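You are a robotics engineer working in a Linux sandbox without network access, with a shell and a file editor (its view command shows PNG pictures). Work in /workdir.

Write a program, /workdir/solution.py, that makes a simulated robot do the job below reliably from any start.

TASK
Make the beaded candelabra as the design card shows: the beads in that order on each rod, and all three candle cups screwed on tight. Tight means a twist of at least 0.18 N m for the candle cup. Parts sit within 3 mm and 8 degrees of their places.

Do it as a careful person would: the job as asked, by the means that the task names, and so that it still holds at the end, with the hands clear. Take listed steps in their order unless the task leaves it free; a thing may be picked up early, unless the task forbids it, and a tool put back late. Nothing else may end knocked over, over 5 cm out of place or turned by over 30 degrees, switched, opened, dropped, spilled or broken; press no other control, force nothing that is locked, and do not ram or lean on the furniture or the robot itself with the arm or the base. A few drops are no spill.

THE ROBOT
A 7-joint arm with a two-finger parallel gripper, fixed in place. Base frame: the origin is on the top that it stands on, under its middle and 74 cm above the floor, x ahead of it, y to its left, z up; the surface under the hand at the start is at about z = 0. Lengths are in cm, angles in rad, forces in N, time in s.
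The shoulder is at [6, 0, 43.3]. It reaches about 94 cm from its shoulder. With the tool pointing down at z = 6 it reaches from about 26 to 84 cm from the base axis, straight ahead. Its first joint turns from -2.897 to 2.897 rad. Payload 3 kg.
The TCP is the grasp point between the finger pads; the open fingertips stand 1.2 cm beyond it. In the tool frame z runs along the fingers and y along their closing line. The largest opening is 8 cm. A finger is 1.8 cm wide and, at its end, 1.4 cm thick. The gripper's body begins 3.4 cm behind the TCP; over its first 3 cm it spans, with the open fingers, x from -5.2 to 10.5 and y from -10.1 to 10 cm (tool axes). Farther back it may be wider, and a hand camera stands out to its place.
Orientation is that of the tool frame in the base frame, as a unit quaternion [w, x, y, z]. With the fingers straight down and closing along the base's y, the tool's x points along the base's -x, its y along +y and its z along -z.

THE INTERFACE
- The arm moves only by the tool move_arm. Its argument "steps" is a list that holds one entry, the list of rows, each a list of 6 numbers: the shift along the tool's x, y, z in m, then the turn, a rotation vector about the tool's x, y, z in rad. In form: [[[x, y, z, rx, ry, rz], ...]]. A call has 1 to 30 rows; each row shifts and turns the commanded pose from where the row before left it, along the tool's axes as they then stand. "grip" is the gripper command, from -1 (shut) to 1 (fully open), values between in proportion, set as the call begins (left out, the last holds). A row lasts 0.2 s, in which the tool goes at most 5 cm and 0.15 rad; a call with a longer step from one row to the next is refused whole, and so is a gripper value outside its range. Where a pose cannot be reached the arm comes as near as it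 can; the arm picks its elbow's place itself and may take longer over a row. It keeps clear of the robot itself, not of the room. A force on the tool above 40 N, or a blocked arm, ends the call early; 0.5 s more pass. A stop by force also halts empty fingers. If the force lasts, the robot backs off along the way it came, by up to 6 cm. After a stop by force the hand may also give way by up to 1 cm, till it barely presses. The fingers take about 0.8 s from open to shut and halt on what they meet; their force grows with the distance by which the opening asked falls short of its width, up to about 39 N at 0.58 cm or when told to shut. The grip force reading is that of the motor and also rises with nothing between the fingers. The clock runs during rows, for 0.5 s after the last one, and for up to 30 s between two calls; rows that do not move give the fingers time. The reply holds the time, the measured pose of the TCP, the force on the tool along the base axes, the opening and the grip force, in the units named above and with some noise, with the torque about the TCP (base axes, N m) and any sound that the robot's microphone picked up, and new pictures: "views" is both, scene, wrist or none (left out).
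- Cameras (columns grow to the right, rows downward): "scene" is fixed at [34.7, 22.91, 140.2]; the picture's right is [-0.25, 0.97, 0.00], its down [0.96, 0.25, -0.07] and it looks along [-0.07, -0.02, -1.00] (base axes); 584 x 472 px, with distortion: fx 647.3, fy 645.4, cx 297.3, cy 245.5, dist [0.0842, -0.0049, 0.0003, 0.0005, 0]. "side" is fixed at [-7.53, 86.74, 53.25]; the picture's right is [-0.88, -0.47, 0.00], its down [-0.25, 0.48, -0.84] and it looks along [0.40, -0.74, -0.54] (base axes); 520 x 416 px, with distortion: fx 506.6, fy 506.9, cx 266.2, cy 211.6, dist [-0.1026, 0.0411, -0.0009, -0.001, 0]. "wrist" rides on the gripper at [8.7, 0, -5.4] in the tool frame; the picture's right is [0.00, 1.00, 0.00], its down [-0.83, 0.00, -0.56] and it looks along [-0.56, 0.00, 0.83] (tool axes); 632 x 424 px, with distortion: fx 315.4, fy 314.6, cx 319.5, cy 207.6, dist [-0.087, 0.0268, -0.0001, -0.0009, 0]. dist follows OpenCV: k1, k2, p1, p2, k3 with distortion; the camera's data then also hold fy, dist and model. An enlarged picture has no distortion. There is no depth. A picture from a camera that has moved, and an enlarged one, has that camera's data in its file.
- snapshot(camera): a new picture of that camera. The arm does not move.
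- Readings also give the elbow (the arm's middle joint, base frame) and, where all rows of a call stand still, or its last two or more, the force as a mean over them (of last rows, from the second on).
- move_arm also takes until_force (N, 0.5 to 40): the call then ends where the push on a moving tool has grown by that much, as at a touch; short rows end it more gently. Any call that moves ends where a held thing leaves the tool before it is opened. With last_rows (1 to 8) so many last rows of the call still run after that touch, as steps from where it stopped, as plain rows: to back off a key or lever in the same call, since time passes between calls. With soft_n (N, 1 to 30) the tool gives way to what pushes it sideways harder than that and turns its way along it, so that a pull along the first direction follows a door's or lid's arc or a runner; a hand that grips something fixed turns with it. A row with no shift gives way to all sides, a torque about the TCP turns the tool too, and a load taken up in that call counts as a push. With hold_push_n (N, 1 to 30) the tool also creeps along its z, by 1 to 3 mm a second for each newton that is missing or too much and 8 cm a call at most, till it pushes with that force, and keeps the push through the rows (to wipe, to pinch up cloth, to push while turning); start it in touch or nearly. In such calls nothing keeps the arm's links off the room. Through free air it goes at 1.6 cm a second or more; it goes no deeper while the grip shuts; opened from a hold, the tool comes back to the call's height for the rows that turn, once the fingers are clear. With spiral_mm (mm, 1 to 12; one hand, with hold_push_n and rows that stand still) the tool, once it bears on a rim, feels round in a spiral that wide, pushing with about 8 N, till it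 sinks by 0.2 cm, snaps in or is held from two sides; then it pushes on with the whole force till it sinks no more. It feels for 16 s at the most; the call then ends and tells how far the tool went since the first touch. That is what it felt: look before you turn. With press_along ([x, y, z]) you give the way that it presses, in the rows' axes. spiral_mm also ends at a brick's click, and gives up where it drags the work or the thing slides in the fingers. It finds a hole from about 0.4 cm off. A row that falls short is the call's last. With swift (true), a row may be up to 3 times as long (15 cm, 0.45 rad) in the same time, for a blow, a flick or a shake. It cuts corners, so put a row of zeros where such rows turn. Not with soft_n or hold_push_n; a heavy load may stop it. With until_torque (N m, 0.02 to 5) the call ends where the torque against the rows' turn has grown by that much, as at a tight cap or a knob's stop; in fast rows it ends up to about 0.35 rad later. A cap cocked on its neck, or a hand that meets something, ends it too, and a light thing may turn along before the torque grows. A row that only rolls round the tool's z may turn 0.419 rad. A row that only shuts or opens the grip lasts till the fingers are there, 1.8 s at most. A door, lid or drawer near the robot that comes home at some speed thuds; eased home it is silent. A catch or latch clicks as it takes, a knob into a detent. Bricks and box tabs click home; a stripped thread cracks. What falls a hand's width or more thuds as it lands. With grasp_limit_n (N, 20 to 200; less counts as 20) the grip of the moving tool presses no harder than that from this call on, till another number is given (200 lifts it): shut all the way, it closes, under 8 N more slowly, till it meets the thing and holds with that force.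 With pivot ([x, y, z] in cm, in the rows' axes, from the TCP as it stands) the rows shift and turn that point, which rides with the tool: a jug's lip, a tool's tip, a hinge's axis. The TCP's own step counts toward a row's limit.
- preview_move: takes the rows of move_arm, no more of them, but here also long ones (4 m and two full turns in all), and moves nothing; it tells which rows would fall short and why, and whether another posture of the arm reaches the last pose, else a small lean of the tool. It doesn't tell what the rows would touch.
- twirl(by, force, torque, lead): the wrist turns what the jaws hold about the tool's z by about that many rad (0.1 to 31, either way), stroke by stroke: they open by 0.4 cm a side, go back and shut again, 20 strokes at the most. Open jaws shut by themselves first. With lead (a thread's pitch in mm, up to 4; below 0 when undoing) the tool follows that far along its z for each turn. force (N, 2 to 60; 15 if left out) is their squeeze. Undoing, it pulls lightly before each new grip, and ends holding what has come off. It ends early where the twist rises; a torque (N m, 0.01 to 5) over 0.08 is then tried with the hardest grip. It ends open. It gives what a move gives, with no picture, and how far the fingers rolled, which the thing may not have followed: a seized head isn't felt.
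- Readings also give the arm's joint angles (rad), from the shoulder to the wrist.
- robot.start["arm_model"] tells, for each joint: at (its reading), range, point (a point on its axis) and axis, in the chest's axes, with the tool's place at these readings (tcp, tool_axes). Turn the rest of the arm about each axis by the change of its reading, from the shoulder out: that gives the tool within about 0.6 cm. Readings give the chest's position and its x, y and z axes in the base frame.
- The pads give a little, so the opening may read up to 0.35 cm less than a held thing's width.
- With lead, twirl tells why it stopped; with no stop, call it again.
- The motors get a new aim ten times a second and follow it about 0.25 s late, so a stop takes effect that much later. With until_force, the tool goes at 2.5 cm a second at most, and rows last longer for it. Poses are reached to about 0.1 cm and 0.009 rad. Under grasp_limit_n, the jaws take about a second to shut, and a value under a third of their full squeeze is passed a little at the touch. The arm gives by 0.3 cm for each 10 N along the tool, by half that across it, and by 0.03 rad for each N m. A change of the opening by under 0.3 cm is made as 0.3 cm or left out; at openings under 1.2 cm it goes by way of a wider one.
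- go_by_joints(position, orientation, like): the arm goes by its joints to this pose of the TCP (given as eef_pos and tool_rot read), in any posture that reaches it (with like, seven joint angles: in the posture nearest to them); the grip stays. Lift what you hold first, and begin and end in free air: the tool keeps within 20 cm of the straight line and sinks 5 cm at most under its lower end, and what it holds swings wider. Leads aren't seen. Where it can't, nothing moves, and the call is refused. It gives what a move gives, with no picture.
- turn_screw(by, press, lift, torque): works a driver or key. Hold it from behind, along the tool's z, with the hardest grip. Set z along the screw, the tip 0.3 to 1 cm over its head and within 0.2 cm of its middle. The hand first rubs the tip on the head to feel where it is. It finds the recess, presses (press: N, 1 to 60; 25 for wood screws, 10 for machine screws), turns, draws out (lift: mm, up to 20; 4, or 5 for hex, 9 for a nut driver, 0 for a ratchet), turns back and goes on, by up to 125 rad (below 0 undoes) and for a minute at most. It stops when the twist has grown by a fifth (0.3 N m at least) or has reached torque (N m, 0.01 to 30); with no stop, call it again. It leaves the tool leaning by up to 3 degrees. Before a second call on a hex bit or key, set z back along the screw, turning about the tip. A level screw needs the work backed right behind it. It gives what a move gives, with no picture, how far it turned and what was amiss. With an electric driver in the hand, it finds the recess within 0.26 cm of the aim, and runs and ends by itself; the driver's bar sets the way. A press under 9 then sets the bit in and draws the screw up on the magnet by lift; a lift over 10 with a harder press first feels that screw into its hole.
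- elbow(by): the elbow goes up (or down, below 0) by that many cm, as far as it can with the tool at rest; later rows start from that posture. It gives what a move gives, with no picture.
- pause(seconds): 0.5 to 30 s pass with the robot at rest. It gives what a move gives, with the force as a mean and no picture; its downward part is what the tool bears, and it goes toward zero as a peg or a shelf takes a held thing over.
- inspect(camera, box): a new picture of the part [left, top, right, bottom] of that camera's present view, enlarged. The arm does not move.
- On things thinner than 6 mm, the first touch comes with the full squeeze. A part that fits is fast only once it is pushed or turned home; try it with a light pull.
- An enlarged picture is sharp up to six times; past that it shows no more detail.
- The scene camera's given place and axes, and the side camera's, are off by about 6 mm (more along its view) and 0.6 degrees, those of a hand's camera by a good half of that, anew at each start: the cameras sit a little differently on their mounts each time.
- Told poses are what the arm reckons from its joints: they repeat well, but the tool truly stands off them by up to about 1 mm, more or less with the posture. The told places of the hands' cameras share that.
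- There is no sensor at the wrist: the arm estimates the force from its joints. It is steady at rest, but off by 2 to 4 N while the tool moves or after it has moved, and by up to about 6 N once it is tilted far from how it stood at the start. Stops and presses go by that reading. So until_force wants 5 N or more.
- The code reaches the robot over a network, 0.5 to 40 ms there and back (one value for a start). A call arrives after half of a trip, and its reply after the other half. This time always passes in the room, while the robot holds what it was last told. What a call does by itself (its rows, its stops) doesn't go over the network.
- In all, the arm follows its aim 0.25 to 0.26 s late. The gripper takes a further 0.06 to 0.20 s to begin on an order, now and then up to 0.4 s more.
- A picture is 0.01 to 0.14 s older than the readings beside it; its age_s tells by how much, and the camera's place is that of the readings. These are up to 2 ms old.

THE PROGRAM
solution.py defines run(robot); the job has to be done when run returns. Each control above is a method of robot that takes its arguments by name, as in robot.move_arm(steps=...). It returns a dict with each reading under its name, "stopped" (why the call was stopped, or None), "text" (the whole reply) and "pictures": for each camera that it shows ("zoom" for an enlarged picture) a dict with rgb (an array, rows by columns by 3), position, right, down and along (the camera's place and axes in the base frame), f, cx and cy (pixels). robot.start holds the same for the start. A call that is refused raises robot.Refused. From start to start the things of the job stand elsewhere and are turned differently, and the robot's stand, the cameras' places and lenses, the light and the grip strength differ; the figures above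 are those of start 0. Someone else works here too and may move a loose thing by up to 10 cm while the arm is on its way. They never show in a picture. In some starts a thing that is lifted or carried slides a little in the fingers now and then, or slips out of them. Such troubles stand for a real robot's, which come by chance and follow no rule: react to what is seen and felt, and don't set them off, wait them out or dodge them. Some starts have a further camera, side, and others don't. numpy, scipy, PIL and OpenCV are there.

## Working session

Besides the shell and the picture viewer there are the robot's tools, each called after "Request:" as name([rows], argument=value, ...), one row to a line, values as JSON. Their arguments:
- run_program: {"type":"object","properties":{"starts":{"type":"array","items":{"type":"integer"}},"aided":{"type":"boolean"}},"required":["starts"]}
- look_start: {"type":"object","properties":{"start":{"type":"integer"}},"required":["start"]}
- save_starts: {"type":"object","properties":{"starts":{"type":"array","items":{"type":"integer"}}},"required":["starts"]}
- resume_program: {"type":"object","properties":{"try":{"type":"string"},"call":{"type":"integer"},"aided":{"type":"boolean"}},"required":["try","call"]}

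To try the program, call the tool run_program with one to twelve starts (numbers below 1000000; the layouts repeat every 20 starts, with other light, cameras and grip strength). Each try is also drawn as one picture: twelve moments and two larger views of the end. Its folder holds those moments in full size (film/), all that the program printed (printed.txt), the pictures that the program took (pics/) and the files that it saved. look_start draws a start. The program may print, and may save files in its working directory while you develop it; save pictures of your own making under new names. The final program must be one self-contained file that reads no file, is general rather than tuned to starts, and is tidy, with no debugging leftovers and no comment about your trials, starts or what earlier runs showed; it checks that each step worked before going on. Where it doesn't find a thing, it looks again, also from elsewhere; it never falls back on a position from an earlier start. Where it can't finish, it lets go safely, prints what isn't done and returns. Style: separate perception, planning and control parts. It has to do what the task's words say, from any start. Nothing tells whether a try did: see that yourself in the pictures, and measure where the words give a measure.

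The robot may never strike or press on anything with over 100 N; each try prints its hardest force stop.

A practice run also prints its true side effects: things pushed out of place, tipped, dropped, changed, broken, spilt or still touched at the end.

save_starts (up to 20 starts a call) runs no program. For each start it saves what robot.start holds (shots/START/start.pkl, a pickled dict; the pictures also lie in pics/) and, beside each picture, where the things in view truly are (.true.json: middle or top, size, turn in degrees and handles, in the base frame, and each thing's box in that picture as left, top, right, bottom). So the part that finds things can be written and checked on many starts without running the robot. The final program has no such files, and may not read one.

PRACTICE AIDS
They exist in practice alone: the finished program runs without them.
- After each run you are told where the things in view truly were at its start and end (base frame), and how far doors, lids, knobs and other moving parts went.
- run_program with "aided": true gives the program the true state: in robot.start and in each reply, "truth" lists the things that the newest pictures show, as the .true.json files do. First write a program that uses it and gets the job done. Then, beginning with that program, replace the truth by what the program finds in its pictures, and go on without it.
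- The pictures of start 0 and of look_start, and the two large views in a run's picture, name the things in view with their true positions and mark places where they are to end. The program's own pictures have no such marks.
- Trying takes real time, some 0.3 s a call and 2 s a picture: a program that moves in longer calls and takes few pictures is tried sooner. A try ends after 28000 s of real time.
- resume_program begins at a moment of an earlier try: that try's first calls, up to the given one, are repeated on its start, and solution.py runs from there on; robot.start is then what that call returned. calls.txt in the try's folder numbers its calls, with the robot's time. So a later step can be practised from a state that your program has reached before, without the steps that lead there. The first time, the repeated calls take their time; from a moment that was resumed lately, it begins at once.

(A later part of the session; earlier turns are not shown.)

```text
truly, at the start (base frame, cm): candelabra base middle [36.4, 13.2, 7.5], turned 90.0 degrees; spacer bead middle [33.7, 44.0, 1.3], turned -24.0 degrees; round bead middle [26.5, 43.6, 2.1], turned 130.0 degrees; barrel bead middle [33.0, 48.8, 2.1], turned 170.0 degrees; spacer bead middle [26.5, 33.2, 1.3], turned -150.0 degrees; spacer bead middle [26.9, -17.3, 1.3], turned 40.0 degrees; round bead middle [44.0, 1.0, 1.3], turned -172.0 degrees; barrel bead middle [26.0, -5.8, 2.1], turned 167.0 degrees; spacer bead middle [31.6, -12.9, 1.3], turned -163.0 degrees; spacer bead middle [35.6, -21.8, 1.3], turned -90.0 degrees; round bead middle [26.5, 48.8, 2.1], turned 130.0 degrees; disc bead middle [35.4, -3.3, 1.1], turned 71.0 degrees; barrel bead middle [42.4, 35.3, 2.1], turned -21.0 degrees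; disc bead middle [42.0, -11.2, 1.4], turned -40.0 degrees; round bead middle [26.5, 38.4, 2.1], turned -70.0 degrees; spacer bead middle [25.7, -11.0, 1.3], turned -33.0 degrees
truly, at the end (base frame, cm): candelabra base middle [36.2, 13.2, 7.5], turned 91.0 degrees; spacer bead middle [36.1, 21.7, 9.0], turned 158.0 degrees; round bead middle [36.1, 21.7, 4.7], turned 72.0 degrees; barrel bead middle [36.2, 13.3, 8.4], turned 102.0 degrees; spacer bead middle [36.3, 4.8, 3.0], turned 121.0 degrees; spacer bead middle [36.0, 21.7, 3.0], turned -147.0 degrees; round bead middle [36.3, 4.8, 4.7], turned 126.0 degrees; barrel bead middle [36.2, 4.7, 7.3], turned -65.0 degrees; spacer bead middle [36.3, 4.7, 9.0], turned 80.0 degrees; spacer bead middle [36.2, 13.2, 3.1], turned 158.0 degrees; round bead middle [36.2, 13.2, 12.0], turned 37.0 degrees; disc bead middle [36.2, 13.2, 6.5], turned 99.0 degrees; barrel bead middle [36.1, 21.7, 7.3], turned 40.0 degrees; disc bead middle [36.2, 13.2, 10.2], turned -100.0 degrees; round bead middle [36.2, 13.2, 4.7], turned 171.0 degrees; spacer bead middle [36.2, 13.2, 13.7], turned -166.0 degrees
-0.   0.3 -2.5] 0.0s
[1548 1750s] d136 fit cup n1 c [36.09 13.18 16.53] d [-0.09 -0.01  0.03] ax [ 0.01 -0.01  1.  ] sc 2.78 0.1s
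[1551 1755s] creep True left [ 0.01  0.01 -0.01] of 0.00 F [0.8, -2.4, 0.4] tilt 0.003
[1567 1768s] WRING 0.38 idle -0.02 [-0.02  0.03  0.02 -0.02 -0.03  0.1   0.16  0.03  0.24  0.28  0.35  0.42  0.3   0.45]
[1568 1769s] stroke 26.7 True True [36.04 13.14 15.81] [ 0.2  0.1  0.2  2.9 -0.2  0.1 -2.2] F ([1.4, -2.2, -0.7], 0.43, 22.2, '')
The candelabra is complete.
                                                                                                                                                                                                                                                                                                                                                                                                                                                                                                                                                                                                                                                                                                                                                                                                                                                                                                                                                                                                                                                                                                                                                                                                                                                                                                                                                                                                                                                                                                                                                                                                                                                                                                                                                                                                                                                                                                                                                                                                                                                                                END

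start 40: the program ran to its end; ended at 2294 s after 1783 calls; force stops 0; side effects: none; picture: runs/032_start40/film.png
truly, at the start (base frame, cm): candelabra base middle [29.0, 13.2, 7.5], turned -110.0 degrees; spacer bead middle [35.9, 37.7, 1.3], turned -59.0 degrees; round bead middle [32.6, 42.7, 2.1], turned -85.0 degrees; barrel bead middle [19.7, 49.1, 1.3], turned -81.0 degrees; spacer bead middle [27.7, 47.2, 1.3], turned 99.0 degrees; spacer bead middle [27.6, -12.7, 1.3], turned -62.0 degrees; round bead middle [21.8, -10.7, 1.4], turned -78.0 degrees; barrel bead middle [32.1, -0.7, 1.2], turned -176.0 degrees; spacer bead middle [41.8, -10.4, 1.3], turned -56.0 degrees; spacer bead middle [22.2, -21.9, 0.8], turned -139.0 degrees; round bead middle [41.9, 48.8, 2.1], turned -179.0 degrees; disc bead middle [35.9, -6.0, 1.4], turned 71.0 degrees; barrel bead middle [32.5, 26.9, 1.3], turned -172.0 degrees; disc bead middle [32.3, -13.6, 1.4], turned 5.0 degrees; round bead middle [26.0, 39.2, 2.1], turned -76.0 degrees; spacer bead middle [30.4, -18.0, 1.3], turned 86.0 degrees
truly, at the end (base frame, cm): candelabra base middle [29.0, 13.1, 7.5], turned -109.0 degrees; spacer bead middle [26.1, 5.1, 9.0], turned 54.0 degrees; round bead middle [31.8, 21.2, 4.7], turned -61.0 degrees; barrel bead middle [31.8, 21.2, 7.3], turned -133.0 degrees; spacer bead middle [29.0, 13.2, 3.0], turned -150.0 degrees; spacer bead middle [26.1, 5.1, 3.0], turned 43.0 degrees; round bead middle [26.2, 5.1, 4.7], turned -135.0 degrees; barrel bead middle [26.2, 5.1, 7.3], turned 28.0 degrees; spacer bead middle [31.8, 21.2, 3.0], turned -89.0 degrees; spacer bead middle [28.9, 13.1, 13.7], turned -157.0 degrees; round bead middle [28.9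, 13.1, 12.0], turned 169.0 degrees; disc bead middle [29.0, 13.1, 6.5], turned -159.0 degrees; barrel bead middle [29.0, 13.1, 8.4], turned 93.0 degrees; disc bead middle [29.0, 13.1, 10.2], turned 48.0 degrees; round bead middle [29.0, 13.1, 4.7], turned -121.0 degrees; spacer bead middle [31.8, 21.2, 9.0], turned 75.0 degrees
[1778 2287s] WRING 0.41 idle 0.06 [ 0.02  0.04 -0.06  0.08 -0.09 -0.03  0.24  0.29  0.14  0.15  0.26  0.49  0.32  0.36  0.48]
[1779 2288s] stroke 27.1 True True [28.84 13.32 15.79] [ 0.8  0.3 -0.7  2.8 -1.9 -0.3  0.6] F ([4.7, 1.4, 0.9], 0.54, 28.2, '')
[1783 2292s] !! move_arm [28.86, 13.22, 27.69] [-0.3, -0.7, 0.4] 5.25 ['out of reach, approached as far as the arm can: row 3 (row 3: joint 1, 5, 6 at its end (1 is at the shoulder); short by 2.3 cm and 0.0 rad)']
The candelabra is complete.
                                                                                                                                                                                                                                                                                                                                                                                                                                                                                                                                                                                                                                                                                                                                                                                                                                                                                                                                                                                                                                                                                                                                                                                                                                                                                                                                                                                                                                                                                                                                                                                                                                     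                                                                                                                                                                                                                                                                                                                                                                                                                                           END

start 44: the program ran to its end; ended at 2278 s after 2026 calls; force stops 0; side effects: none; picture: runs/032_start44/film.png
truly, at the start (base frame, cm): candelabra base middle [35.6, 13.0, 7.5], turned -93.0 degrees; spacer bead middle [27.0, 46.1, 1.3], turned -8.0 degrees; round bead middle [40.8, 33.3, 2.1], turned -40.0 degrees; barrel bead middle [33.0, 48.8, 2.1], turned 170.0 degrees; spacer bead middle [35.7, 29.3, 0.5], turned 109.0 degrees; spacer bead middle [28.0, -20.7, 1.3], turned 155.0 degrees; round bead middle [22.3, -25.5, 1.4], turned -75.0 degrees; barrel bead middle [27.1, -13.7, 2.1], turned -126.0 degrees; spacer bead middle [37.2, -11.1, 1.3], turned 98.0 degrees; spacer bead middle [22.0, -12.0, 0.7], turned 171.0 degrees; round bead middle [21.4, 55.4, 1.5], turned -64.0 degrees; disc bead middle [34.2, -3.2, 1.1], turned 15.0 degrees; barrel bead middle [30.8, 33.5, 2.1], turned 161.0 degrees; disc bead middle [33.0, -16.6, 1.4], turned -110.0 degrees; round bead middle [32.4, 43.5, 2.1], turned -144.0 degrees; spacer bead middle [42.5, -4.8, 1.3], turned 33.0 degrees
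truly, at the end (base frame, cm): candelabra base middle [35.6, 13.0, 7.5], turned -92.0 degrees; spacer bead middle [35.6, 13.0, 3.1], turned -139.0 degrees; round bead middle [35.3, 4.6, 4.7], turned 62.0 degrees; barrel bead middle [35.6, 13.0, 8.4], turned 30.0 degrees; spacer bead middle [35.3, 4.5, 3.0], turned 62.0 degrees; spacer bead middle [35.7, 13.0, 13.7], turned -110.0 degrees; round bead middle [35.9, 21.5, 4.7], turned 94.0 degrees; barrel bead middle [36.0, 21.5, 7.3], turned 163.0 degrees; spacer bead middle [35.9, 21.5, 3.0], turned 154.0 degrees; spacer bead middle [35.9, 21.5, 9.0], turned -148.0 degrees; round bead middle [35.7, 13.0, 12.0], turned -150.0 degrees; disc bead middle [35.6, 13.0, 6.5], turned -37.0 degrees; barrel bead middle [35.3, 4.5, 7.3], turned 72.0 degrees; disc bead middle [35.6, 13.0, 10.2], turned -140.0 degrees; round bead middle [35.6, 13.0, 4.7], turned 2.0 degrees; spacer bead middle [35.2, 4.5, 9.0], turned 179.0 degrees
0.03  0.04 -0.05 -0.03 -0.03  0.06 -0.03 -0.01  0.11  0.01 -0.29 -0.19 -0.12  0.03  0.06  0.05 -0.08]
[2006 2260s] stroke 26.2 True False [35.5  13.03 15.84] [ 0.2  0.1  0.2  2.9 -0.2  0.1 -1.9] F ([-0.2, -1.2, 2.2], 0.1, 33.6, '')
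[2021 2272s] WRING 0.36 idle 0.08 [ 0.01 -0.03  0.02 -0.03  0.04  0.22  0.29  0.01  0.33  0.31  0.48  0.33]
[2022 2273s] stroke 26.7 True True [35.5  13.03 15.84] [ 0.1  0.1  0.3  2.9 -0.3  0.1 -2.3] F ([2.3, 1.7, 0.1], 0.41, 33.7, '')
The candelabra is complete.
                                                                                                                                                                                                                                                                                                                                                                                                                                                                                                                                                                                                                                                                                                                                                                                                                                                                                                                                                                                                                                                                                                                                                                                                                                                                                                                                                                                                                                                                                                                                                                                                                                                                                                                                                                                                                                                                                                                                                                                                                                                                                END

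start 46: the program ran to its end; ended at 3193 s after 2825 calls; force stops 0; side effects: none; picture: runs/032_start46/film.png
truly, at the start (base frame, cm): candelabra base middle [37.5, 11.5, 7.5], turned -89.0 degrees; spacer bead middle [31.0, 42.2, 1.3], turned 0.0 degrees; round bead middle [26.5, 43.6, 2.1], turned 130.0 degrees; barrel bead middle [33.0, 48.8, 2.1], turned 170.0 degrees; spacer bead middle [26.5, 33.2, 1.3], turned -150.0 degrees; spacer bead middle [26.5, -16.6, 1.3], turned 90.0 degrees; round bead middle [30.5, -27.3, 1.5], turned -7.0 degrees; barrel bead middle [27.3, 0.2, 1.3], turned -16.0 degrees; spacer bead middle [40.9, -10.2, 1.3], turned -69.0 degrees; spacer bead middle [38.3, -25.1, 0.8], turned 133.0 degrees; round bead middle [39.7, 49.9, 2.1], turned 122.0 degrees; disc bead middle [34.9, -10.6, 1.4], turned -139.0 degrees; barrel bead middle [33.0, 33.2, 2.1], turned -150.0 degrees; disc bead middle [34.8, -19.6, 1.4], turned 96.0 degrees; round bead middle [26.5, 38.4, 2.1], turned -70.0 degrees; spacer bead middle [26.6, -7.9, 1.3], turned 160.0 degrees
truly, at the end (base frame, cm): candelabra base middle [37.5, 11.5, 7.5], turned -89.0 degrees; spacer bead middle [37.3, 20.0, 9.1], turned -69.0 degrees; round bead middle [37.6, 3.0, 4.8], turned -174.0 degrees; barrel bead middle [37.5, 11.5, 8.4], turned 42.0 degrees; spacer bead middle [37.4, 19.9, 3.1], turned 11.0 degrees; spacer bead middle [42.7, 20.0, 0.5], turned -27.0 degrees; round bead middle [37.4, 19.9, 4.8], turned -112.0 degrees; barrel bead middle [37.6, 3.0, 7.3], turned -68.0 degrees; spacer bead middle [37.6, 2.9, 9.1], turned -101.0 degrees; spacer bead middle [37.5, 11.4, 3.0], turned 24.0 degrees; round bead middle [37.5, 11.5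, 12.0], turned 18.0 degrees; disc bead middle [37.4, 11.5, 6.5], turned 75.0 degrees; barrel bead middle [37.4, 20.0, 7.3], turned 67.0 degrees; disc bead middle [37.5, 11.4, 10.2], turned -50.0 degrees; round bead middle [37.5, 11.5, 4.7], turned -47.0 degrees; spacer bead middle [37.6, 2.9, 3.1], turned -106.0 degrees
d n1 c [42.67 20.01  0.74] d [-0.08  0.01  0.29] ax [0.04 0.   1.  ] sc 2.40 0.4s
[2822 3172s] plan_grasp NONE 2.0s
[2822 3172s] plan_slide NONE 3.7s
[2822 3172s] SLID False worth inf [42.58 19.98  0.46] -> [42.58 19.98  0.46]
[2823 3188s] plan_grasp NONE 1.9s
[2823 3188s] Setback: the fingers do not get hold of the gold part
Not done: the cup of the first outer rod is not on; the middle rod lacks the beads gold; the cup of the middle rod is not on; the cup of the second outer rod is not on
                                                                                                                                                                                                                                                                                                                                                                                                                                                                                                                                                                                                                                                                                                                                                                                                                                                                                                                                                                                                                                                                                                                                                                                                                                                                                                                                                                                                                                                                                                                                                                                                                                             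                                                                                                                                                                                                                                                                                                                                                                                                                                   END

start 48: the program ran to its end; ended at 1832 s after 1568 calls; force stops 0; side effects: none; picture: runs/032_start48/film.png
truly, at the start (base frame, cm): candelabra base middle [40.8, 1.8, 7.5], turned -142.0 degrees; spacer bead middle [44.1, 18.5, 0.5], turned 47.0 degrees; round bead middle [21.5, 23.1, 2.1], turned -40.0 degrees; barrel bead middle [35.9, 28.6, 1.2], turned 135.0 degrees; spacer bead middle [25.6, 11.5, 0.9], turned -5.0 degrees; spacer bead middle [54.1, -18.8, 1.3], turned 48.0 degrees; round bead middle [80.6, -13.5, 1.3], turned 18.0 degrees; barrel bead middle [59.5, -20.8, 2.1], turned -27.0 degrees; spacer bead middle [66.7, -9.1, 1.3], turned 15.0 degrees; spacer bead middle [62.0, -24.5, 1.3], turned 136.0 degrees; round bead middle [17.2, 28.4, 2.1], turned -71.0 degrees; disc bead middle [55.4, -8.9, 1.4], turned -144.0 degrees; barrel bead middle [26.7, 19.0, 2.1], turned 91.0 degrees; disc bead middle [62.8, -16.2, 1.4], turned -64.0 degrees; round bead middle [19.9, 17.6, 2.1], turned -25.0 degrees; spacer bead middle [58.8, -13.1, 1.3], turned -178.0 degrees
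truly, at the end (base frame, cm): candelabra base middle [40.7, 1.9, 7.5], turned -143.0 degrees; spacer bead middle [34.0, -3.3, 3.0], turned -178.0 degrees; round bead middle [34.0, -3.3, 4.7], turned -91.0 degrees; barrel bead middle [47.5, 7.1, 7.3], turned 25.0 degrees; spacer bead middle [34.0, -3.2, 9.0], turned 45.0 degrees; spacer bead middle [47.5, 7.1, 9.0], turned -111.0 degrees; round bead middle [47.5, 7.1, 4.7], turned -105.0 degrees; barrel bead middle [40.7, 1.9, 8.4], turned 47.0 degrees; spacer bead middle [40.8, 1.9, 3.0], turned -18.0 degrees; spacer bead middle [40.7, 1.9, 13.7], turned -163.0 degrees; round bead middle [40.7, 1.9, 12.0], turned -171.0 degrees; disc bead middle [40.7, 2.0, 6.5], turned 7.0 degrees; barrel bead middle [34.0, -3.2, 7.3], turned 38.0 degrees; disc bead middle [40.8, 1.9, 10.2], turned 104.0 degrees; round bead middle [40.8, 1.9, 4.7], turned -144.0 degrees; spacer bead middle [47.4, 7.1, 3.0], turned -24.0 degrees
8 -0.05 -0.04  0.01  0.04  0.09 -0.03 -0.03 -0.    0.02  0.03]
[1542 1810s] stroke 25.4 True False [40.71  2.05 15.83] [-0.2  0.1  0.2  2.9 -0.2  0.1 -2.3] F ([-1.4, 1.8, 1.2], -0.02, 24.2, '')
[1563 1827s] WRING 0.39 idle -0.11 [-0.03 -0.   -0.   -0.01  0.06  0.16  0.22  0.16  0.23  0.28  0.32  0.11  0.3   0.25  0.41  0.37  0.39  0.41]
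[1564 1828s] stroke 26.3 True True [40.72  2.02 15.83] [-0.2  0.1  0.2  2.9 -0.2  0.1 -2.3] F ([-2.4, 0.2, -0.7], 0.3, 23.7, '')
The candelabra is complete.
                                                                                                                                                                                                                                                                                                                                                                                                                                                                                                                                                                                                                                                                                                                                                                                                                                                                                                                                                                                                                                                                                                                                                                                                                                                                                                                                                                                                                                                                                                                                                                                                                                                                                                                                                                                                                                                                                                                                                                                                                                                                                END

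start 55: the program ran to its end; ended at 2317 s after 2146 calls; force stops 0; side effects: none; picture: runs/032_start55/film.png
truly, at the start (base frame, cm): candelabra base middle [25.2, 14.7, 7.5], turned 108.0 degrees; spacer bead middle [16.9, 38.6, 1.3], turned -31.0 degrees; round bead middle [22.7, 34.2, 1.5], turned 36.0 degrees; barrel bead middle [-1.4, 30.0, 1.2], turned -153.0 degrees; spacer bead middle [3.0, 36.6, 1.3], turned -173.0 degrees; spacer bead middle [41.6, -2.9, 1.3], turned -129.0 degrees; round bead middle [51.4, -9.5, 2.1], turned 153.0 degrees; barrel bead middle [37.3, 0.2, 2.1], turned -145.0 degrees; spacer bead middle [45.8, -6.2, 1.3], turned -66.0 degrees; spacer bead middle [47.2, -12.6, 1.3], turned -172.0 degrees; round bead middle [20.3, 47.9, 1.5], turned -60.0 degrees; disc bead middle [39.8, 5.3, 1.4], turned 97.0 degrees; barrel bead middle [7.7, 33.3, 2.1], turned -25.0 degrees; disc bead middle [49.2, -2.5, 1.4], turned -65.0 degrees; round bead middle [10.4, 36.9, 2.1], turned -128.0 degrees; spacer bead middle [45.3, 8.8, 1.3], turned -71.0 degrees
truly, at the end (base frame, cm): candelabra base middle [25.5, 14.7, 7.5], turned 106.0 degrees; spacer bead middle [28.0, 6.5, 9.0], turned -35.0 degrees; round bead middle [27.9, 6.5, 4.7], turned 155.0 degrees; barrel bead middle [25.6, 14.7, 8.4], turned -15.0 degrees; spacer bead middle [25.5, 14.7, 3.0], turned 2.0 degrees; spacer bead middle [28.0, 6.6, 3.0], turned 150.0 degrees; round bead middle [23.1, 22.9, 4.7], turned 89.0 degrees; barrel bead middle [27.9, 6.6, 7.3], turned -129.0 degrees; spacer bead middle [23.1, 22.9, 9.0], turned -158.0 degrees; spacer bead middle [25.5, 14.7, 13.7], turned 96.0 degrees; round bead middle [25.5, 14.7, 12.0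], turned -106.0 degrees; disc bead middle [25.5, 14.7, 6.5], turned 112.0 degrees; barrel bead middle [23.1, 22.9, 7.3], turned 149.0 degrees; disc bead middle [25.5, 14.8, 10.2], turned 77.0 degrees; round bead middle [25.5, 14.8, 4.7], turned -111.0 degrees; spacer bead middle [23.1, 22.8, 3.0], turned -178.0 degrees
0.36 idle -0.03 [ 0.05  0.03 -0.   -0.01 -0.06  0.04 -0.04 -0.03 -0.18 -0.07  0.16  0.03  0.18  0.26  0.26  0.41  0.39  0.4 ]
[2142 2313s] stroke 26.1 True True [25.57 14.73 15.84] [ 0.   0.3  0.9  2.8  2.2 -0.3 -1.8] F ([-3.2, 0.6, -2.2], 0.37, 33.5, '')
[2146 2316s] !! move_arm [25.44, 14.74, 26.41] [-0.2, -0.3, -0.4] 5.24 ['out of reach, approached as far as the arm can: row 2 (row 2: joint 5, 6 at its end (1 is at the shoulder); short by 0.9 cm and 0.0 rad)']
The candelabra is complete.
                                                                                                                                                                                                                                                                                                                                                                                                                                                                                                                                                                                                                                                                                                                                                                                                                                                                                                                                                                                                                                                                                                                                                                                                                                                                                                                                                                                                                                                                                                                                                                                                                                              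                                                                                                                                                                                                                                                                                                                                                                                                                                  END

start 57: the program ran to its end; ended at 2653 s after 2228 calls; force stops 0; side effects: none; picture: runs/032_start57/film.png
truly, at the start (base frame, cm): 
truly, at the end (base frame, cm): candelabra base middle [40.2, 0.0, 7.5], turned -171.0 degrees; round bead middle [48.7, 1.3, 4.7], turned -71.0 degrees; barrel bead middle [40.2, 0.0, 8.4], turned 97.0 degrees; spacer bead middle [48.6, 1.3, 9.0], turned 101.0 degrees; spacer bead middle [48.6, 1.3, 3.0], turned 97.0 degrees; round bead middle [31.8, -1.4, 4.7], turned -133.0 degrees; barrel bead middle [48.6, 1.3, 7.3], turned 65.0 degrees; spacer bead middle [31.8, -1.4, 3.1], turned -168.0 degrees; spacer bead middle [40.2, 0.0, 13.7], turned 124.0 degrees; round bead middle [40.2, 0.0, 12.0], turned 94.0 degrees; disc bead middle [40.2, 0.0, 6.5], turned -133.0 degrees; barrel bead middle [31.9, -1.4, 7.3], turned -173.0 degrees; disc bead middle [40.2, 0.0, 10.2], turned -92.0 degrees; round bead middle [40.3, 0.0, 4.7], turned 85.0 degrees; spacer bead middle [31.9, -1.4, 9.0], turned -17.0 degrees; candle cup middle [40.2, 0.0, 15.9], turned 16.0 degrees
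    0.01  0.01  0.02 -0.08 -0.11 -0.09 -0.03 -0.12 -0.09 -0.12 -0.04 -0.01 -0.09]
[2205 2633s] stroke 26.2 True False [40.26 -0.01 15.8 ] [-0.   0.1  0.   2.9 -0.   0.1 -2.4] F ([-1.8, 2.2, 0.2], 0.17, 35.3, '')
[2223 2648s] WRING 0.38 idle 0.09 [-0.01 -0.01 -0.05  0.02  0.06  0.13  0.15  0.1   0.2   0.25  0.1   0.28  0.36  0.47  0.43]
[2224 2649s] stroke 26.9 True True [40.27 -0.03 15.8 ] [-0.1  0.1  0.1  2.9 -0.1  0.1 -2.6] F ([-0.5, 2.3, -0.5], 0.52, 37.5, '')
The candelabra is complete.
                                                                                                                                                                                                                                                                                                                                                                                                                                                                                                                                                                                                                                                                                                                                                                                                                                                                                                                                                                                                                                                                                                                                                                                                                                                                                                                                                                                                                                                                                                                                                                                                                                                                                                                                                                                                                                                                                                                                                                                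                                                                                                END
```

```bash
cd /workdir; for s in 62 53 56 59 43 51 40 44 46 48 55 57; do echo "== $s"; grep -E 'Setback|REFUSED|SLID' runs/032_start$s/printed.txt | cut -c1-170 | grep -v 'found no way' | head -14; grep -E 'stroke .* True True' runs/032_start$s/printed.txt | cut -c1-50; done
```

```text
== 62
[191 197s] Setback: the blue part is not where it was
[634 765s] SLID False worth inf [ -0.2  -24.46   0.45] -> [ -0.2  -24.46   0.45]
[635 796s] Setback: the fingers do not get hold of the gold part
[1030 1284s] SLID True worth inf [ -0.19 -24.46   0.45] -> [ -2.39 -23.57   0.45]
[1033 1310s] SLID False worth 11.8 [ -2.81 -23.47   0.45] -> [ -2.81 -23.47   0.45]
[1309 1679s] stroke 26.5 True True [39.03 -5.61 11
[1552 1970s] stroke 28.2 True True [22.37 -1.55 12
[1779 2250s] stroke 27.1 True True [30.68 -3.67 15
== 53
[498 567s] Setback: the green part has left the fingers
[1300 1441s] Setback: the first outer cup does not get tight
[1427 1556s] stroke 25.7 True True [33.72  5.03 11
[1674 1876s] stroke 26.5 True True [33.11 22.13 11
[1877 2131s] stroke 22.8 True True [33.36 13.55 15
== 56
[829 1022s] SLID True worth 19.9 [ 33.14 -24.98   0.88] -> [ 37.72 -26.78   0.45]
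[1067 1313s] stroke 26.0 True True [33.5   4.52 11
[1274 1573s] stroke 26.8 True True [31.61 21.42 11
[1497 1841s] stroke 26.8 True True [32.49 12.93 15
== 59
[97 104s] SLID True worth 9.6 [40.39 19.39  0.45] -> [42.2  17.63  0.45]
[352 421s] SLID True worth inf [38.62 32.72  1.26] -> [38.48 30.35  1.25]
[372 454s] SLID True worth inf [38.58 29.74  1.25] -> [40.4  28.02  1.25]
[1156 1370s] stroke 26.9 True True [36.21 -4.76 11
[1378 1647s] stroke 26.9 True True [36.14 12.24 11
[1584 1912s] stroke 26.6 True True [36.11  3.86 15
== 43
[706 796s] SLID False worth 18.2 [ 22.1  -36.09   0.92] -> [ 22.1  -36.09   0.92]
[1755 1935s] Setback: the middle cup does not get tight
[1057 1200s] stroke 25.7 True True [37.3  -6.26 11
[1346 1510s] stroke 26.1 True True [38.7  10.61 11
[1865 2036s] stroke 26.6 True True [38.24  2.27 15
== 51
[225 237s] Setback: the gold part has left the fingers
[675 730s] Setback: the blue part is not where it was
[1140 1246s] stroke 27.1 True True [36.3   4.88 11
[1364 1522s] stroke 26.5 True True [36.15 21.71 11
[1568 1769s] stroke 26.7 True True [36.04 13.14 15
== 40
[193 215s] Setback: the blue part has left the fingers
[1048 1338s] SLID True worth 15.6 [ 22.15 -21.82   0.88] -> [ 19.88 -20.83   0.45]
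[1053 1342s] SLID False worth 7.0 [ 19.69 -20.71   0.45] -> [ 19.69 -20.71   0.45]
[1291 1681s] stroke 26.3 True True [26.02  5.17 11
[1514 1975s] stroke 26.9 True True [31.83 21.32 11
[1779 2288s] stroke 27.1 True True [28.84 13.32 15
== 44
[238 263s] Setback: the gold part is not where it was
[511 578s] Setback: the teal part has turned in the fingers
[870 980s] Setback: the purple part has turned in the fingers
[1424 1615s] stroke 26.3 True True [35.48  4.5  11
[1724 1955s] stroke 26.3 True True [35.89 21.5  11
[2022 2273s] stroke 26.7 True True [35.5  13.03 15
== 46
[140 142s] Setback: the hand was stopped on its way: stopped in row 2: the held thing left the tool; the commanded pose is now the measured one
[141 144s] Setback: the teal part has left the fingers
[567 642s] Setback: the arm was stopped on its way: the held thing left the tool; the commanded pose is now the measured one
[571 646s] Setback: the gold part has left the fingers
[662 731s] SLID False worth inf [42.58 19.97  0.46] -> [42.58 19.97  0.46]
[663 748s] Setback: the fingers do not get hold of the gold part
[1062 1184s] SLID False worth inf [42.59 19.98  0.46] -> [42.59 19.98  0.46]
[1063 1201s] Setback: the fingers do not get hold of the gold part
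[1150 1282s] SLID False worth inf [42.6  19.99  0.46] -> [42.6  19.99  0.46]
[1151 1297s] Setback: the fingers do not get hold of the gold part
[1238 1381s] SLID False worth inf [42.58 20.    0.46] -> [42.58 20.    0.46]
[1239 1398s] Setback: the fingers do not get hold of the gold part
[1326 1481s] SLID False worth inf [42.59 19.97  0.46] -> [42.59 19.97  0.46]
[1327 1498s] Setback: the fingers do not get hold of the gold part
== 48
[395 466s] Setback: the blue part is not where it was
[1085 1269s] stroke 26.0 True True [34.   -3.14 11
[1302 1533s] stroke 25.8 True True [47.36  7.02 11
[1564 1828s] stroke 26.3 True True [40.72  2.02 15
== 55
[469 534s] Setback: the gold part is not where it was
[1890 2096s] Setback: the middle cup does not get tight
[1201 1365s] stroke 26.1 True True [27.92  6.58 11
[1465 1668s] stroke 26.3 True True [22.67 22.71 11
[2142 2313s] stroke 26.1 True True [25.57 14.73 15
== 57
[263 320s] Setback: the blue part is not where it was
[486 585s] SLID False worth inf [17.43 17.21  1.25] -> [17.43 17.21  1.25]
[487 599s] Setback: the fingers do not get hold of the gold part
[573 681s] SLID False worth 16.9 [ 69.81 -21.94   0.9 ] -> [ 69.81 -21.94   0.9 ]
[586 709s] Setback: the gold part has left the fingers
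[775 921s] Setback: the blue part has left the fingers
[961 1142s] SLID True worth inf [17.35 17.19  1.26] -> [19.59 18.03  1.25]
[1234 1475s] SLID False worth 11.1 [ 69.79 -22.15   0.9 ] -> [ 69.79 -22.15   0.9 ]
[1440 1736s] Setback: the first outer cup is not between the fingers
[1702 2035s] stroke 26.0 True True [31.93 -1.25 11
[1982 2351s] stroke 25.8 True True [48.56  1.32 11
[2224 2649s] stroke 26.9 True True [40.27 -0.03 15
```

```bash
cd /workdir; ls runs/032_start53 | grep -v '^d[0-9]' ; grep -E 'WRING|stroke' runs/032_start53/printed.txt | tail -28 | cut -c1-230
```

```text
calls.txt
film
film.png
pics
printed.txt
solution.py
[1637 1835s] stroke 24.7 False False [33.09 22.04 12.95] [ 0.6  0.3  0.1  2.8 -0.3  0.1 -0.3] F ([-5.1, -0.3, 2.2], -0.15, 16.7, '')
[1642 1843s] stroke 25.8 True False [33.1  22.06 12.95] [ 0.5  0.3  0.1  2.8 -0.3  0.1 -0.3] F ([-3.1, -0.4, 0.8], -0.13, 20.0, '')
[1673 1875s] WRING 0.36 idle -0.04 [-0.06 -0.01 -0.03  0.08  0.01  0.09  0.15  0.2   0.18  0.15  0.21  0.34  0.36  0.33  0.41]
[1674 1876s] stroke 26.5 True True [33.11 22.13 11.05] [ 2.   0.7 -0.9  2.7  1.5  0.5  1.5] F ([-1.4, 0.7, 1.5], 0.37, 44.0, '')
[1741 1956s] stroke 1.7 False False [33.31 13.55 17.65] [ 0.5 -0.   0.   3.   0.4  0.2 -2.3] F ([1.7, 0.0, 2.7], -0.03, 21.9, ' the torque grew b')
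[1746 1963s] stroke 2.8 False False [33.24 13.61 17.65] [ 0.5 -0.   0.   3.   0.4  0.2 -2.3] F ([-2.4, 6.6, 1.9], -0.06, 21.3, '')
[1751 1969s] stroke 3.1 False False [33.25 13.62 17.65] [ 0.4 -0.   0.   3.   0.1  0.3 -2.8] F ([0.0, 0.0, 0.9], 0.0, 17.3, ' the torque grew b')
[1756 1976s] stroke 4.2 False False [33.24 13.64 17.65] [ 0.4 -0.   0.1  3.   0.4  0.2 -2.3] F ([-1.2, 2.8, 2.8], -0.08, 17.2, '')
[1761 1983s] stroke 5.3 False False [33.25 13.64 17.65] [ 0.4 -0.   0.1  3.   0.4  0.2 -2.3] F ([-0.3, 3.9, 0.8], -0.03, 17.3, '')
[1766 1990s] stroke 6.4 False False [33.25 13.65 17.65] [ 0.4 -0.   0.1  3.   0.4  0.2 -2.3] F ([0.1, 4.8, -0.2], -0.11, 17.2, '')
[1771 1997s] stroke 7.5 False False [33.25 13.65 17.65] [ 0.4 -0.   0.1  3.   0.4  0.2 -2.3] F ([-1.0, 3.8, 1.0], -0.07, 21.6, '')
[1776 2005s] stroke 8.6 False False [33.32 13.66 17.65] [ 0.4 -0.   0.1  3.   0.4  0.2 -2.3] F ([3.2, 1.3, 1.0], -0.03, 21.3, '')
[1781 2011s] stroke 9.0 False False [33.26 13.63 17.65] [ 0.4 -0.   0.1  3.   0.2  0.3 -2.8] F ([1.8, 0.1, 2.3], -0.01, 17.1, ' the torque grew b')
[1786 2017s] stroke 10.1 False False [33.31 13.59 17.65] [ 0.4 -0.   0.1  3.   0.4  0.2 -2.3] F ([0.0, 1.8, 1.7], -0.05, 17.2, '')
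[1791 2024s] stroke 10.9 False False [33.3  13.61 17.65] [ 0.4 -0.   0.1  3.   0.3  0.3 -2.5] F ([-1.3, -0.6, 0.8], -0.02, 17.5, ' the torque grew b')
[1796 2030s] stroke 12.0 False False [33.29 13.62 17.65] [ 0.4 -0.   0.1  3.   0.4  0.3 -2.3] F ([0.5, -0.2, 2.4], -0.07, 17.1, '')
[1801 2037s] stroke 13.1 False False [33.29 13.62 17.65] [ 0.4 -0.   0.1  3.   0.4  0.2 -2.3] F ([-0.6, 4.2, 1.4], 0.03, 17.4, '')
[1806 2044s] stroke 14.2 False False [33.3  13.61 17.65] [ 0.4 -0.   0.2  3.   0.4  0.2 -2.3] F ([-0.4, 0.7, 2.3], -0.04, 16.9, '')
[1811 2051s] stroke 15.3 False False [33.31 13.58 17.65] [ 0.4 -0.   0.2  3.   0.4  0.2 -2.3] F ([-0.6, 0.6, 0.5], 0.01, 17.4, '')
[1816 2058s] stroke 16.4 False False [33.32 13.56 17.65] [ 0.3 -0.   0.2  3.   0.4  0.2 -2.3] F ([0.7, 0.3, 1.6], -0.04, 17.2, '')
[1821 2064s] stroke 17.0 False False [33.32 13.56 17.65] [ 0.3 -0.   0.2  3.   0.3  0.3 -2.6] F ([-0.2, 0.3, 1.5], 0.01, 16.3, ' the torque grew b')
[1826 2071s] stroke 18.1 False False [33.31 13.58 17.65] [ 0.3 -0.   0.2  3.   0.4  0.2 -2.3] F ([-1.9, 4.7, 1.4], -0.03, 16.8, '')
[1831 2079s] stroke 19.2 False False [33.31 13.61 17.65] [ 0.3 -0.   0.2  3.   0.4  0.2 -2.3] F ([-1.2, 5.1, 0.9], -0.08, 17.0, '')
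[1836 2087s] stroke 20.3 False False [33.28 13.68 17.65] [ 0.3 -0.   0.2  3.   0.4  0.2 -2.3] F ([-3.3, 4.7, 1.8], -0.12, 17.2, '')
[1841 2095s] stroke 21.4 False False [33.29 13.65 17.65] [ 0.3 -0.   0.2  3.   0.4  0.2 -2.3] F ([1.0, -0.6, 1.1], -0.13, 17.2, '')
[1846 2101s] stroke 21.9 True False [33.29 13.65 17.65] [ 0.3 -0.   0.2  3.   0.2  0.3 -2.8] F ([-1.9, -0.6, 1.5], -0.05, 17.4, ' the torque grew b')
[1876 2129s] WRING 0.30 idle -0.17 [ 0.03 -0.01 -0.05  0.    0.01  0.    0.05  0.17  0.21  0.06  0.05  0.23  0.17  0.2   0.25  0.38  0.3   0.26]
[1877 2131s] stroke 22.8 True True [33.36 13.55 15.84] [ 0.3  0.1  0.2  2.9  0.1  0.2 -2.8] F ([0.6, 4.3, 0.7], 0.09, 43.5, '')
```

View /workdir/runs/032_start46/film.png

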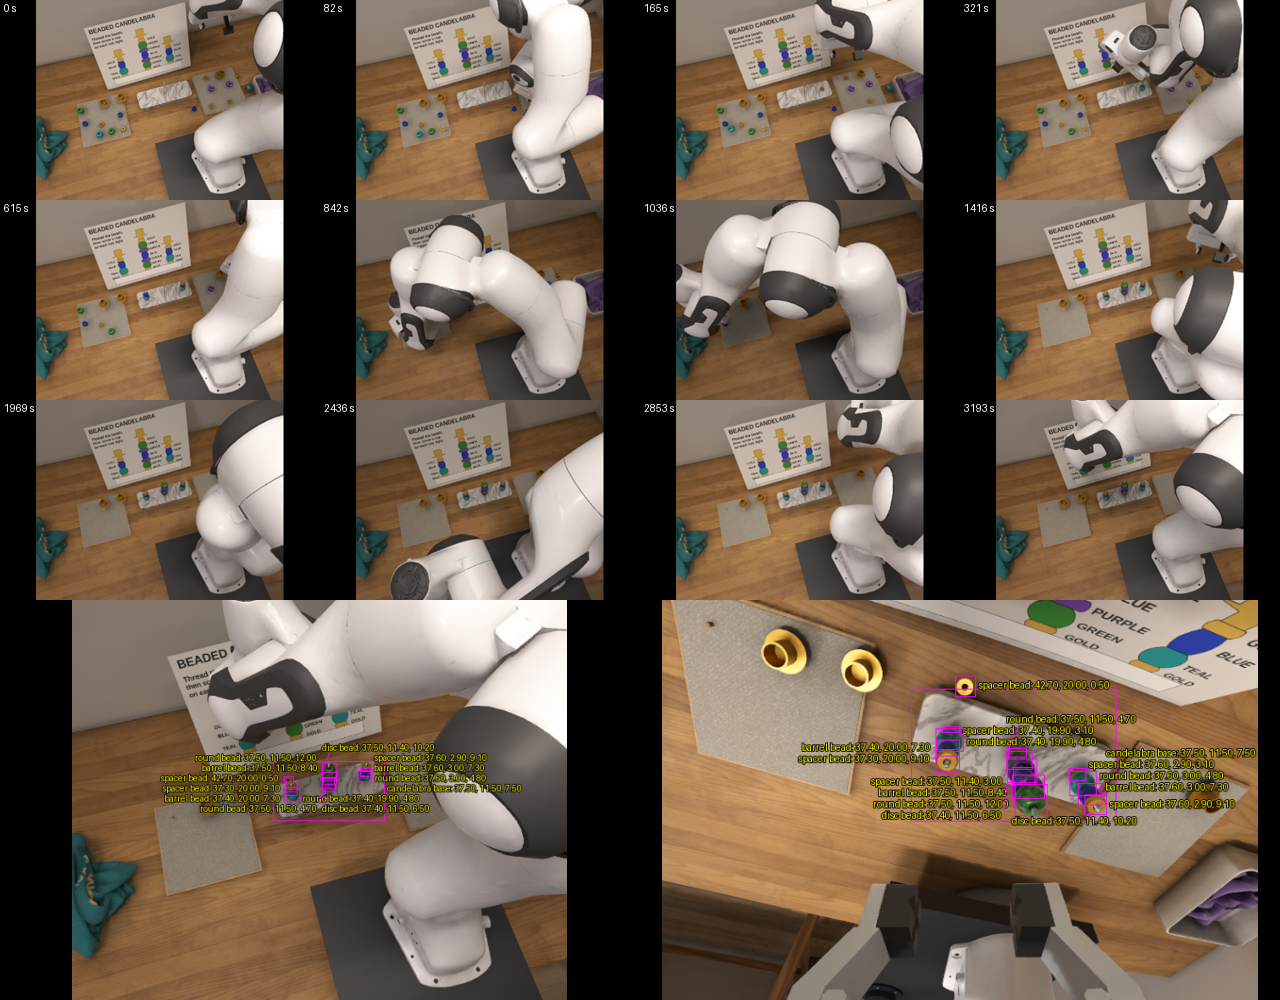

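```bash
cd /workdir; grep -E 'base' runs/032_start57/printed.txt | cut -c1-60; grep -E 'base' runs/032_start46/printed.txt | cut -c1-260 | head -5; sed -n '/^\[1425/,/^\[1441/p' runs/032_start57/printed.txt | cut -c1-220 | head -30;  ls runs/032_start46 | grep survey; cat dev/S.py; cat dev/worlds.py; tail -3 runs/032_start53/calls.txt
```

```text
[77 58s] base [42.07  0.43] 8.4 sc 0.93 mount [ 0.2   0.15 -
[342 385s] base [42.06  0.42] 8.4 sc 0.89 mount [ 0.21  0.15
[565 661s] base [42.06  0.42] 8.4 sc 0.88 mount [ 0.2   0.14
[666 772s] base [42.07  0.42] 8.3 sc 0.88 mount [ 0.22  0.13
[853 980s] base [42.07  0.42] 8.4 sc 0.83 mount [ 0.2   0.13
[1524 1806s] base [40.25 -0.02] 9.8 sc 0.70 mount [ 0.2   0.
[77 56s] base [37.28 11.53] 90.5 sc 0.90 mount [ 0.06  0.    0.38 -0.01 -0.01  0.01] purple(35,-10)0.98 purple(35,-20)0.98 gold(26,-16)0.98 gold(41,-10)0.97 gold(26,-8)0.97 green(26,38)0.96 cup(40,-17)0.96 blue(27,0)0.96 teal(26,44)0.96 gold(31,42)0.95 cup(41,
[221 204s] base [37.27 11.53] 90.3 sc 0.88 mount [ 0.06  0.02  0.38 -0.   -0.01  0.01] purple(35,-10)0.98 purple(35,-20)0.98 gold(26,-16)0.97 gold(41,-10)0.97 green(26,38)0.96 gold(31,42)0.96 cup(40,-17)0.96 blue(27,0)0.95 teal(30,47)0.95 cup(41,31)0.93 gold(3
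[650 706s] base [37.27 11.53] 90.4 sc 0.79 mount [ 0.06 -0.04  0.39 -0.01 -0.01  0.01] purple(35,-10)0.98 purple(35,-20)0.97 green(26,38)0.96 cup(40,-17)0.96 gold(31,42)0.96 cup(41,31)0.94 gold(38,-25)0.93 blue(33,49)0.92 cup(40,39)0.91 green(40,50)0.91 gold(4
[742 810s] base [37.28 11.53] 90.5 sc 0.79 mount [ 0.06 -0.01  0.39 -0.01 -0.01  0.01] purple(35,-10)0.98 purple(35,-20)0.97 gold(31,42)0.96 green(26,38)0.96 cup(40,-17)0.96 cup(41,31)0.93 gold(38,-25)0.93 blue(33,49)0.93 cup(40,39)0.92 green(40,50)0.91 gold(4
[1142 1262s] base [37.27 11.53] 90.5 sc 0.71 mount [ 0.07 -0.01  0.39 -0.01 -0.01  0.01] cup(40,-17)0.96 cup(41,31)0.94 cup(40,39)0.92 gold(43,20)0.59 8.8s
d001_survey.pkl
d011_survey.pkl
d063_survey.pkl
d066_survey.pkl
d118_survey.pkl
d120_survey.pkl
d122_survey.pkl
d124_survey.pkl
d126_survey.pkl
d128_survey.pkl
d130_survey.pkl
d132_survey.pkl
d134_survey.pkl
d136_survey.pkl
d138_survey.pkl
d140_survey.pkl
d142_survey.pkl
d144_survey.pkl
d146_survey.pkl
d148_survey.pkl
d150_survey.pkl
d152_survey.pkl
d154_survey.pkl
d156_survey.pkl
import glob,pickle,time,sys,os
for _f in sorted(glob.glob('/workdir/src/*.py')): exec(compile(open(_f).read(),_f,'exec'))
np.set_printoptions(precision=3,suppress=True,linewidth=170)
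def draw(e,con):
    im=e.view.rgb[:,:,::-1].copy(); p,n,w,_=con
    for (x,y),k in zip(p[0],np.atleast_2d(w)[0]):
        if k>0.002: cv2.circle(im,(int(x*16),int(y*16)),16,(0,0,255),-1,cv2.LINE_AA,4)
    return im
def mont(ims,nc,sc=1,out='/workdir/tmp/a.png'):
    ims=[cv2.resize(i,None,fx=sc,fy=sc,interpolation=cv2.INTER_AREA) for i in ims]
    H=max(i.shape[0] for i in ims); W=max(i.shape[1] for i in ims); M=np.zeros(((len(ims)+nc-1)//nc*H,nc*W,3),np.uint8)
    for k,i in enumerate(ims): M[k//nc*H:k//nc*H+i.shape[0],k%nc*W:k%nc*W+i.shape[1]]=i if i.ndim==3 else i[...,None]
    cv2.imwrite(out,M)
def L(f): return pickle.load(open(f,'rb'))
from S import *
from multiprocessing import Pool
def pics(s):
    if s in (0,2,4,6,8,13,15,17): return [v for v in L(f'../runs/004_start{s}/survey.pkl') if v['cam']=='wrist']
    return L('../runs/%s_start%d/d001_survey.pkl'%('009' if s==5 else '011',s))['pics']
class R: start=L('../shots/4/start.pkl')
def make(s):
    j=Job(R); keep={}
    g=sys.modules["S"].__dict__; mc=g['map_clutter']
    def spy(sv,*a):
        keep['c']=mc(sv,*a); 
        acc=np.zeros(GRID.shape[:2]+(3,),np.float32); cnt=np.zeros(GRID.shape[:2],np.float32)+1e-6
        for v in sv.views:
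            px,sh=sv.plane(v,0.8); w=sh*(v.origin[2]**2/(np.sum((GRID-v.origin[:2])**2,-1)+v.origin[2]**2))**12
            acc+=cv2.remap(v.rgb,px,None,cv2.INTER_LINEAR)*w[...,None]; cnt+=w
        keep['o']=(acc/cnt[...,None]).astype(np.uint8); return keep['c']
    g['map_clutter']=spy
    w=j.interpret(pics(s)); g['map_clutter']=mc
    pickle.dump(dict(base=w.base,mats=w.mats,card=w.card,clutter=keep['c'],parts=w.parts,rods=w.rods,ortho=keep['o'],mount=j.camera.mount),open(f'/workdir/tmp/w{s}.pkl','wb'))
if __name__=='__main__':
    cv2.setNumThreads(1)
    with Pool(os.cpu_count()) as p: p.map(make,[int(a) for a in sys.argv[1:]] or range(20))
1879 2133.6 s move_arm
1880 2134.3 s move_arm
1881 2135.4 s move_arm
```

```bash
cd /workdir; awk -F'[][ ]' '$2>=1335 && $2<=1600' runs/032_start57/printed.txt | cut -c1-230 | head -70
```

```text
[1337 1613s] d136 rod [33.63 -0.82 10.4 ] sc 0.46 free [33.71 -0.82 10.59]
[1339 1614s] d137 fit cup n1 c [32.75  1.06 15.09] d [0.05 0.06 0.02] ax [ 0.01 -0.    1.  ] sc 2.60 0.3s
[1339 1614s] hold [-0.1  -0.03  0.65] [ 0.27  0.   -0.96] was [-0.11  0.04  0.65] [ 0.26  0.   -0.97] gap 2.49
[1343 1620s] creep False left [ 0.03 -0.01 -0.69] of -0.90 F [-0.3, 0.8, 0.3] tilt 0.005
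[1348 1626s] plan_turning [33.66 -0.8  12.94] yaw 170 pitch 6 roll 0 cost 2.1 q [-2.  -0.3  1.7  2.8 -2.  -0.4 -1.1] 0.2s
[1350 1628s] REFUSED go_by_joints it found no way there; nothing moved
[1350 1628s] plan_turning [33.66 -0.8  12.94] yaw -0 pitch -6 roll 0 cost 2.3 q [ 2.  -0.4 -1.7  2.8  2.  -0.4 -1.8] 0.2s
[1360 1642s] d138 fit cup n1 c [33.72 -0.82 12.15] d [ 0.06 -0.02 -0.04] ax [-0.01  0.    1.  ] sc 3.12 0.1s
[1363 1647s] creep True left [-0.02  0.03 -0.07] of 0.00 F [-0.5, 1.3, -0.1] tilt 0.005
[1367 1652s] stroke 0.6 False False [33.64 -0.84 12.97] [ 2.4 -0.4 -2.3  3.   0.9 -0.3 -1.4] F ([-4.0, 1.1, 22.9], 0.26, 19.1, ' the force on the ')
[1372 1656s] stroke 0.6 False False [33.59 -0.81 12.97] [ 2.4 -0.4 -2.2  3.   0.9 -0.3 -1.4] F ([-3.8, 0.3, 13.3], 0.24, 19.8, ' the force on the ')
[1377 1662s] stroke 0.9 False False [33.6  -0.81 12.97] [ 2.3 -0.5 -2.2  3.   1.1 -0.4 -1.2] F ([-3.3, 0.8, 16.1], 0.16, 20.1, ' the force on the ')
[1382 1669s] stroke 2.0 False False [33.57 -0.85 12.97] [ 2.4 -0.5 -2.2  2.9  1.3 -0.5 -0.6] F ([0.5, -2.8, 1.4], 0.25, 18.4, '')
[1387 1675s] stroke 2.5 False False [33.58 -0.79 12.97] [ 2.4 -0.4 -2.2  3.   1.  -0.4 -1. ] F ([3.3, -1.7, 0.2], 0.25, 18.3, ' the force on the ')
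[1392 1680s] stroke 2.5 False False [33.59 -0.79 12.97] [ 2.4 -0.4 -2.3  3.   0.8 -0.3 -1.3] F ([3.1, -0.4, -0.6], 0.25, 19.1, ' the force on the ')
[1397 1684s] stroke 2.5 False False [33.58 -0.87 12.97] [ 2.4 -0.4 -2.3  3.   0.8 -0.3 -1.3] F ([-3.3, 2.8, 15.1], 0.22, 18.9, ' the force on the ')
[1402 1688s] stroke 2.5 False False [33.57 -0.88 12.97] [ 2.4 -0.4 -2.3  3.   0.8 -0.3 -1.3] F ([-4.1, 0.4, 12.5], 0.27, 19.3, ' the force on the ')
[1407 1694s] stroke 2.5 False False [33.57 -0.87 12.97] [ 2.4 -0.4 -2.3  3.   0.8 -0.3 -1.3] F ([-11.1, 4.2, 31.5], 0.27, 19.2, ' the force on the ')
[1412 1698s] stroke 2.5 False False [33.58 -0.9  12.97] [ 2.4 -0.4 -2.3  3.   0.8 -0.3 -1.3] F ([-3.7, 1.1, 4.7], 0.21, 19.5, ' the force on the ')
[1417 1704s] stroke 2.5 False False [33.52 -0.87 12.97] [ 2.4 -0.4 -2.3  3.   0.8 -0.3 -1.3] F ([-1.9, 0.4, 10.5], 0.31, 19.3, ' the force on the ')
[1422 1709s] stroke 3.6 False False [33.53 -0.85 12.97] [ 2.4 -0.5 -2.2  2.9  1.3 -0.5 -0.5] F ([-2.5, -1.8, 0.6], 0.2, 18.6, '')
[1427 1717s] stroke 4.7 False False [33.52 -0.99 12.97] [ 2.4 -0.5 -2.2  2.9  1.3 -0.5 -0.6] F ([-5.4, -0.4, -0.1], 0.23, 17.5, '')
[1432 1725s] stroke 5.8 False False [33.52 -0.95 12.97] [ 2.4 -0.5 -2.2  2.9  1.3 -0.5 -0.6] F ([-3.6, -2.3, 0.1], 0.17, 17.9, '')
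[1436 1730s] !! move_arm [34.03, -0.79, 13.07] [1.0, 0.5, -0.4] 0.0 ['stopped in row 4: the held thing left the tool; the commanded pose is now the measured one']
[1437 1733s] stroke 6.2 False False [33.63 -0.87 12.97] [ 2.4 -0.4 -2.2  3.   1.  -0.4 -1. ] F ([1.0, 0.5, -0.4], 0.06, 29.5, ' the held thing le')
[1440 1734s] !! move_arm [33.95, -0.68, 13.01] [2.7, 4.3, -1.2] 0.0 ['stopped in row 1: the held thing left the tool; the commanded pose is now the measured one']
[1440 1736s] Setback: the first outer cup is not between the fingers
[1524 1806s] base [40.25 -0.02] 9.8 sc 0.70 mount [ 0.2   0.14 -0.13 -0.   -0.    0.  ] cup(26,34)0.97 cup(29,26)0.96 8.9s
[1525 1817s] plan_turning [31.88 -1.46 12.85] yaw -150 pitch 6 roll 0 cost 1.8 q [ 0.3  0.1 -0.6  2.7 -2.6 -0.3 -1.3] 0.1s
[1525 1817s] plan_turning [31.88 -1.46 12.85] yaw -40 pitch -6 roll 0 cost 2.1 q [-0.4  0.1  0.5  2.7  2.6 -0.3 -1.8] 0.1s
[1534 1827s] d140 fit cup n1 c [31.95 -1.46 12.07] d [ 0.08  0.   -0.03] ax [-0.01  0.01  1.  ] sc 3.00 0.1s
[1537 1833s] creep True left [ 0.04 -0.03 -0.04] of 0.00 F [-0.1, 1.2, -1.8] tilt 0.003
[1541 1840s] stroke 7.3 False False [31.94 -1.5  12.83] [ 0.3  0.4 -0.1  2.7  2.5 -0.1 -1. ] F ([-0.1, -3.4, -0.6], 0.14, 18.2, '')
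[1546 1848s] stroke 8.4 False False [31.91 -1.56 12.83] [ 0.3  0.4 -0.   2.7  2.4 -0.1 -0.9] F ([-4.4, -3.9, -0.7], 0.16, 17.8, '')
[1551 1854s] stroke 9.5 False False [31.91 -1.53 12.83] [ 0.3  0.3 -0.   2.7  2.4 -0.1 -0.8] F ([1.9, 1.3, -0.2], 0.05, 18.4, '')
[1556 1861s] stroke 10.6 False False [31.91 -1.53 12.83] [ 0.3  0.3 -0.   2.7  2.3 -0.1 -0.7] F ([-2.4, 2.5, 2.4], 0.1, 18.1, '')
[1561 1868s] stroke 11.7 False False [31.91 -1.52 12.83] [ 0.3  0.3 -0.   2.7  2.3 -0.1 -0.7] F ([-0.4, 2.2, 1.7], 0.24, 18.2, '')
[1566 1875s] stroke 12.8 False False [31.9  -1.52 12.83] [ 0.3  0.3 -0.   2.7  2.3 -0.1 -0.7] F ([-1.2, 2.0, 0.6], 0.15, 18.2, '')
[1571 1884s] stroke 13.9 False False [31.91 -1.47 12.83] [ 0.4  0.3 -0.   2.7  2.2 -0.1 -0.6] F ([-1.8, 2.4, 0.6], 0.19, 17.0, '')
[1576 1891s] stroke 15.0 False False [31.91 -1.5  12.83] [ 0.4  0.3 -0.1  2.8  2.1 -0.1 -0.5] F ([-1.0, 0.0, 3.2], 0.19, 18.1, '')
[1581 1897s] stroke 15.5 False False [31.9  -1.52 12.83] [ 0.8  0.3 -0.4  2.8  2.1  0.  -1.1] F ([-0.9, 1.4, 2.5], 0.16, 18.0, ' the torque grew b')
[1586 1905s] stroke 16.5 False False [31.9  -1.53 12.83] [ 0.5  0.3 -0.1  2.8  2.  -0.1 -0.5] F ([-0.1, 2.4, 4.3], 0.08, 19.2, ' the torque grew b')
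[1591 1913s] stroke 17.6 False False [31.91 -1.5  12.83] [ 0.4  0.3 -0.1  2.8  2.  -0.1 -0.4] F ([-2.3, 4.4, 2.6], 0.13, 18.2, '')
[1596 1920s] stroke 18.7 False False [31.92 -1.46 12.83] [ 0.5  0.3 -0.1  2.8  1.9 -0.1 -0.3] F ([-1.2, 4.4, 3.4], -0.04, 17.7, '')
```

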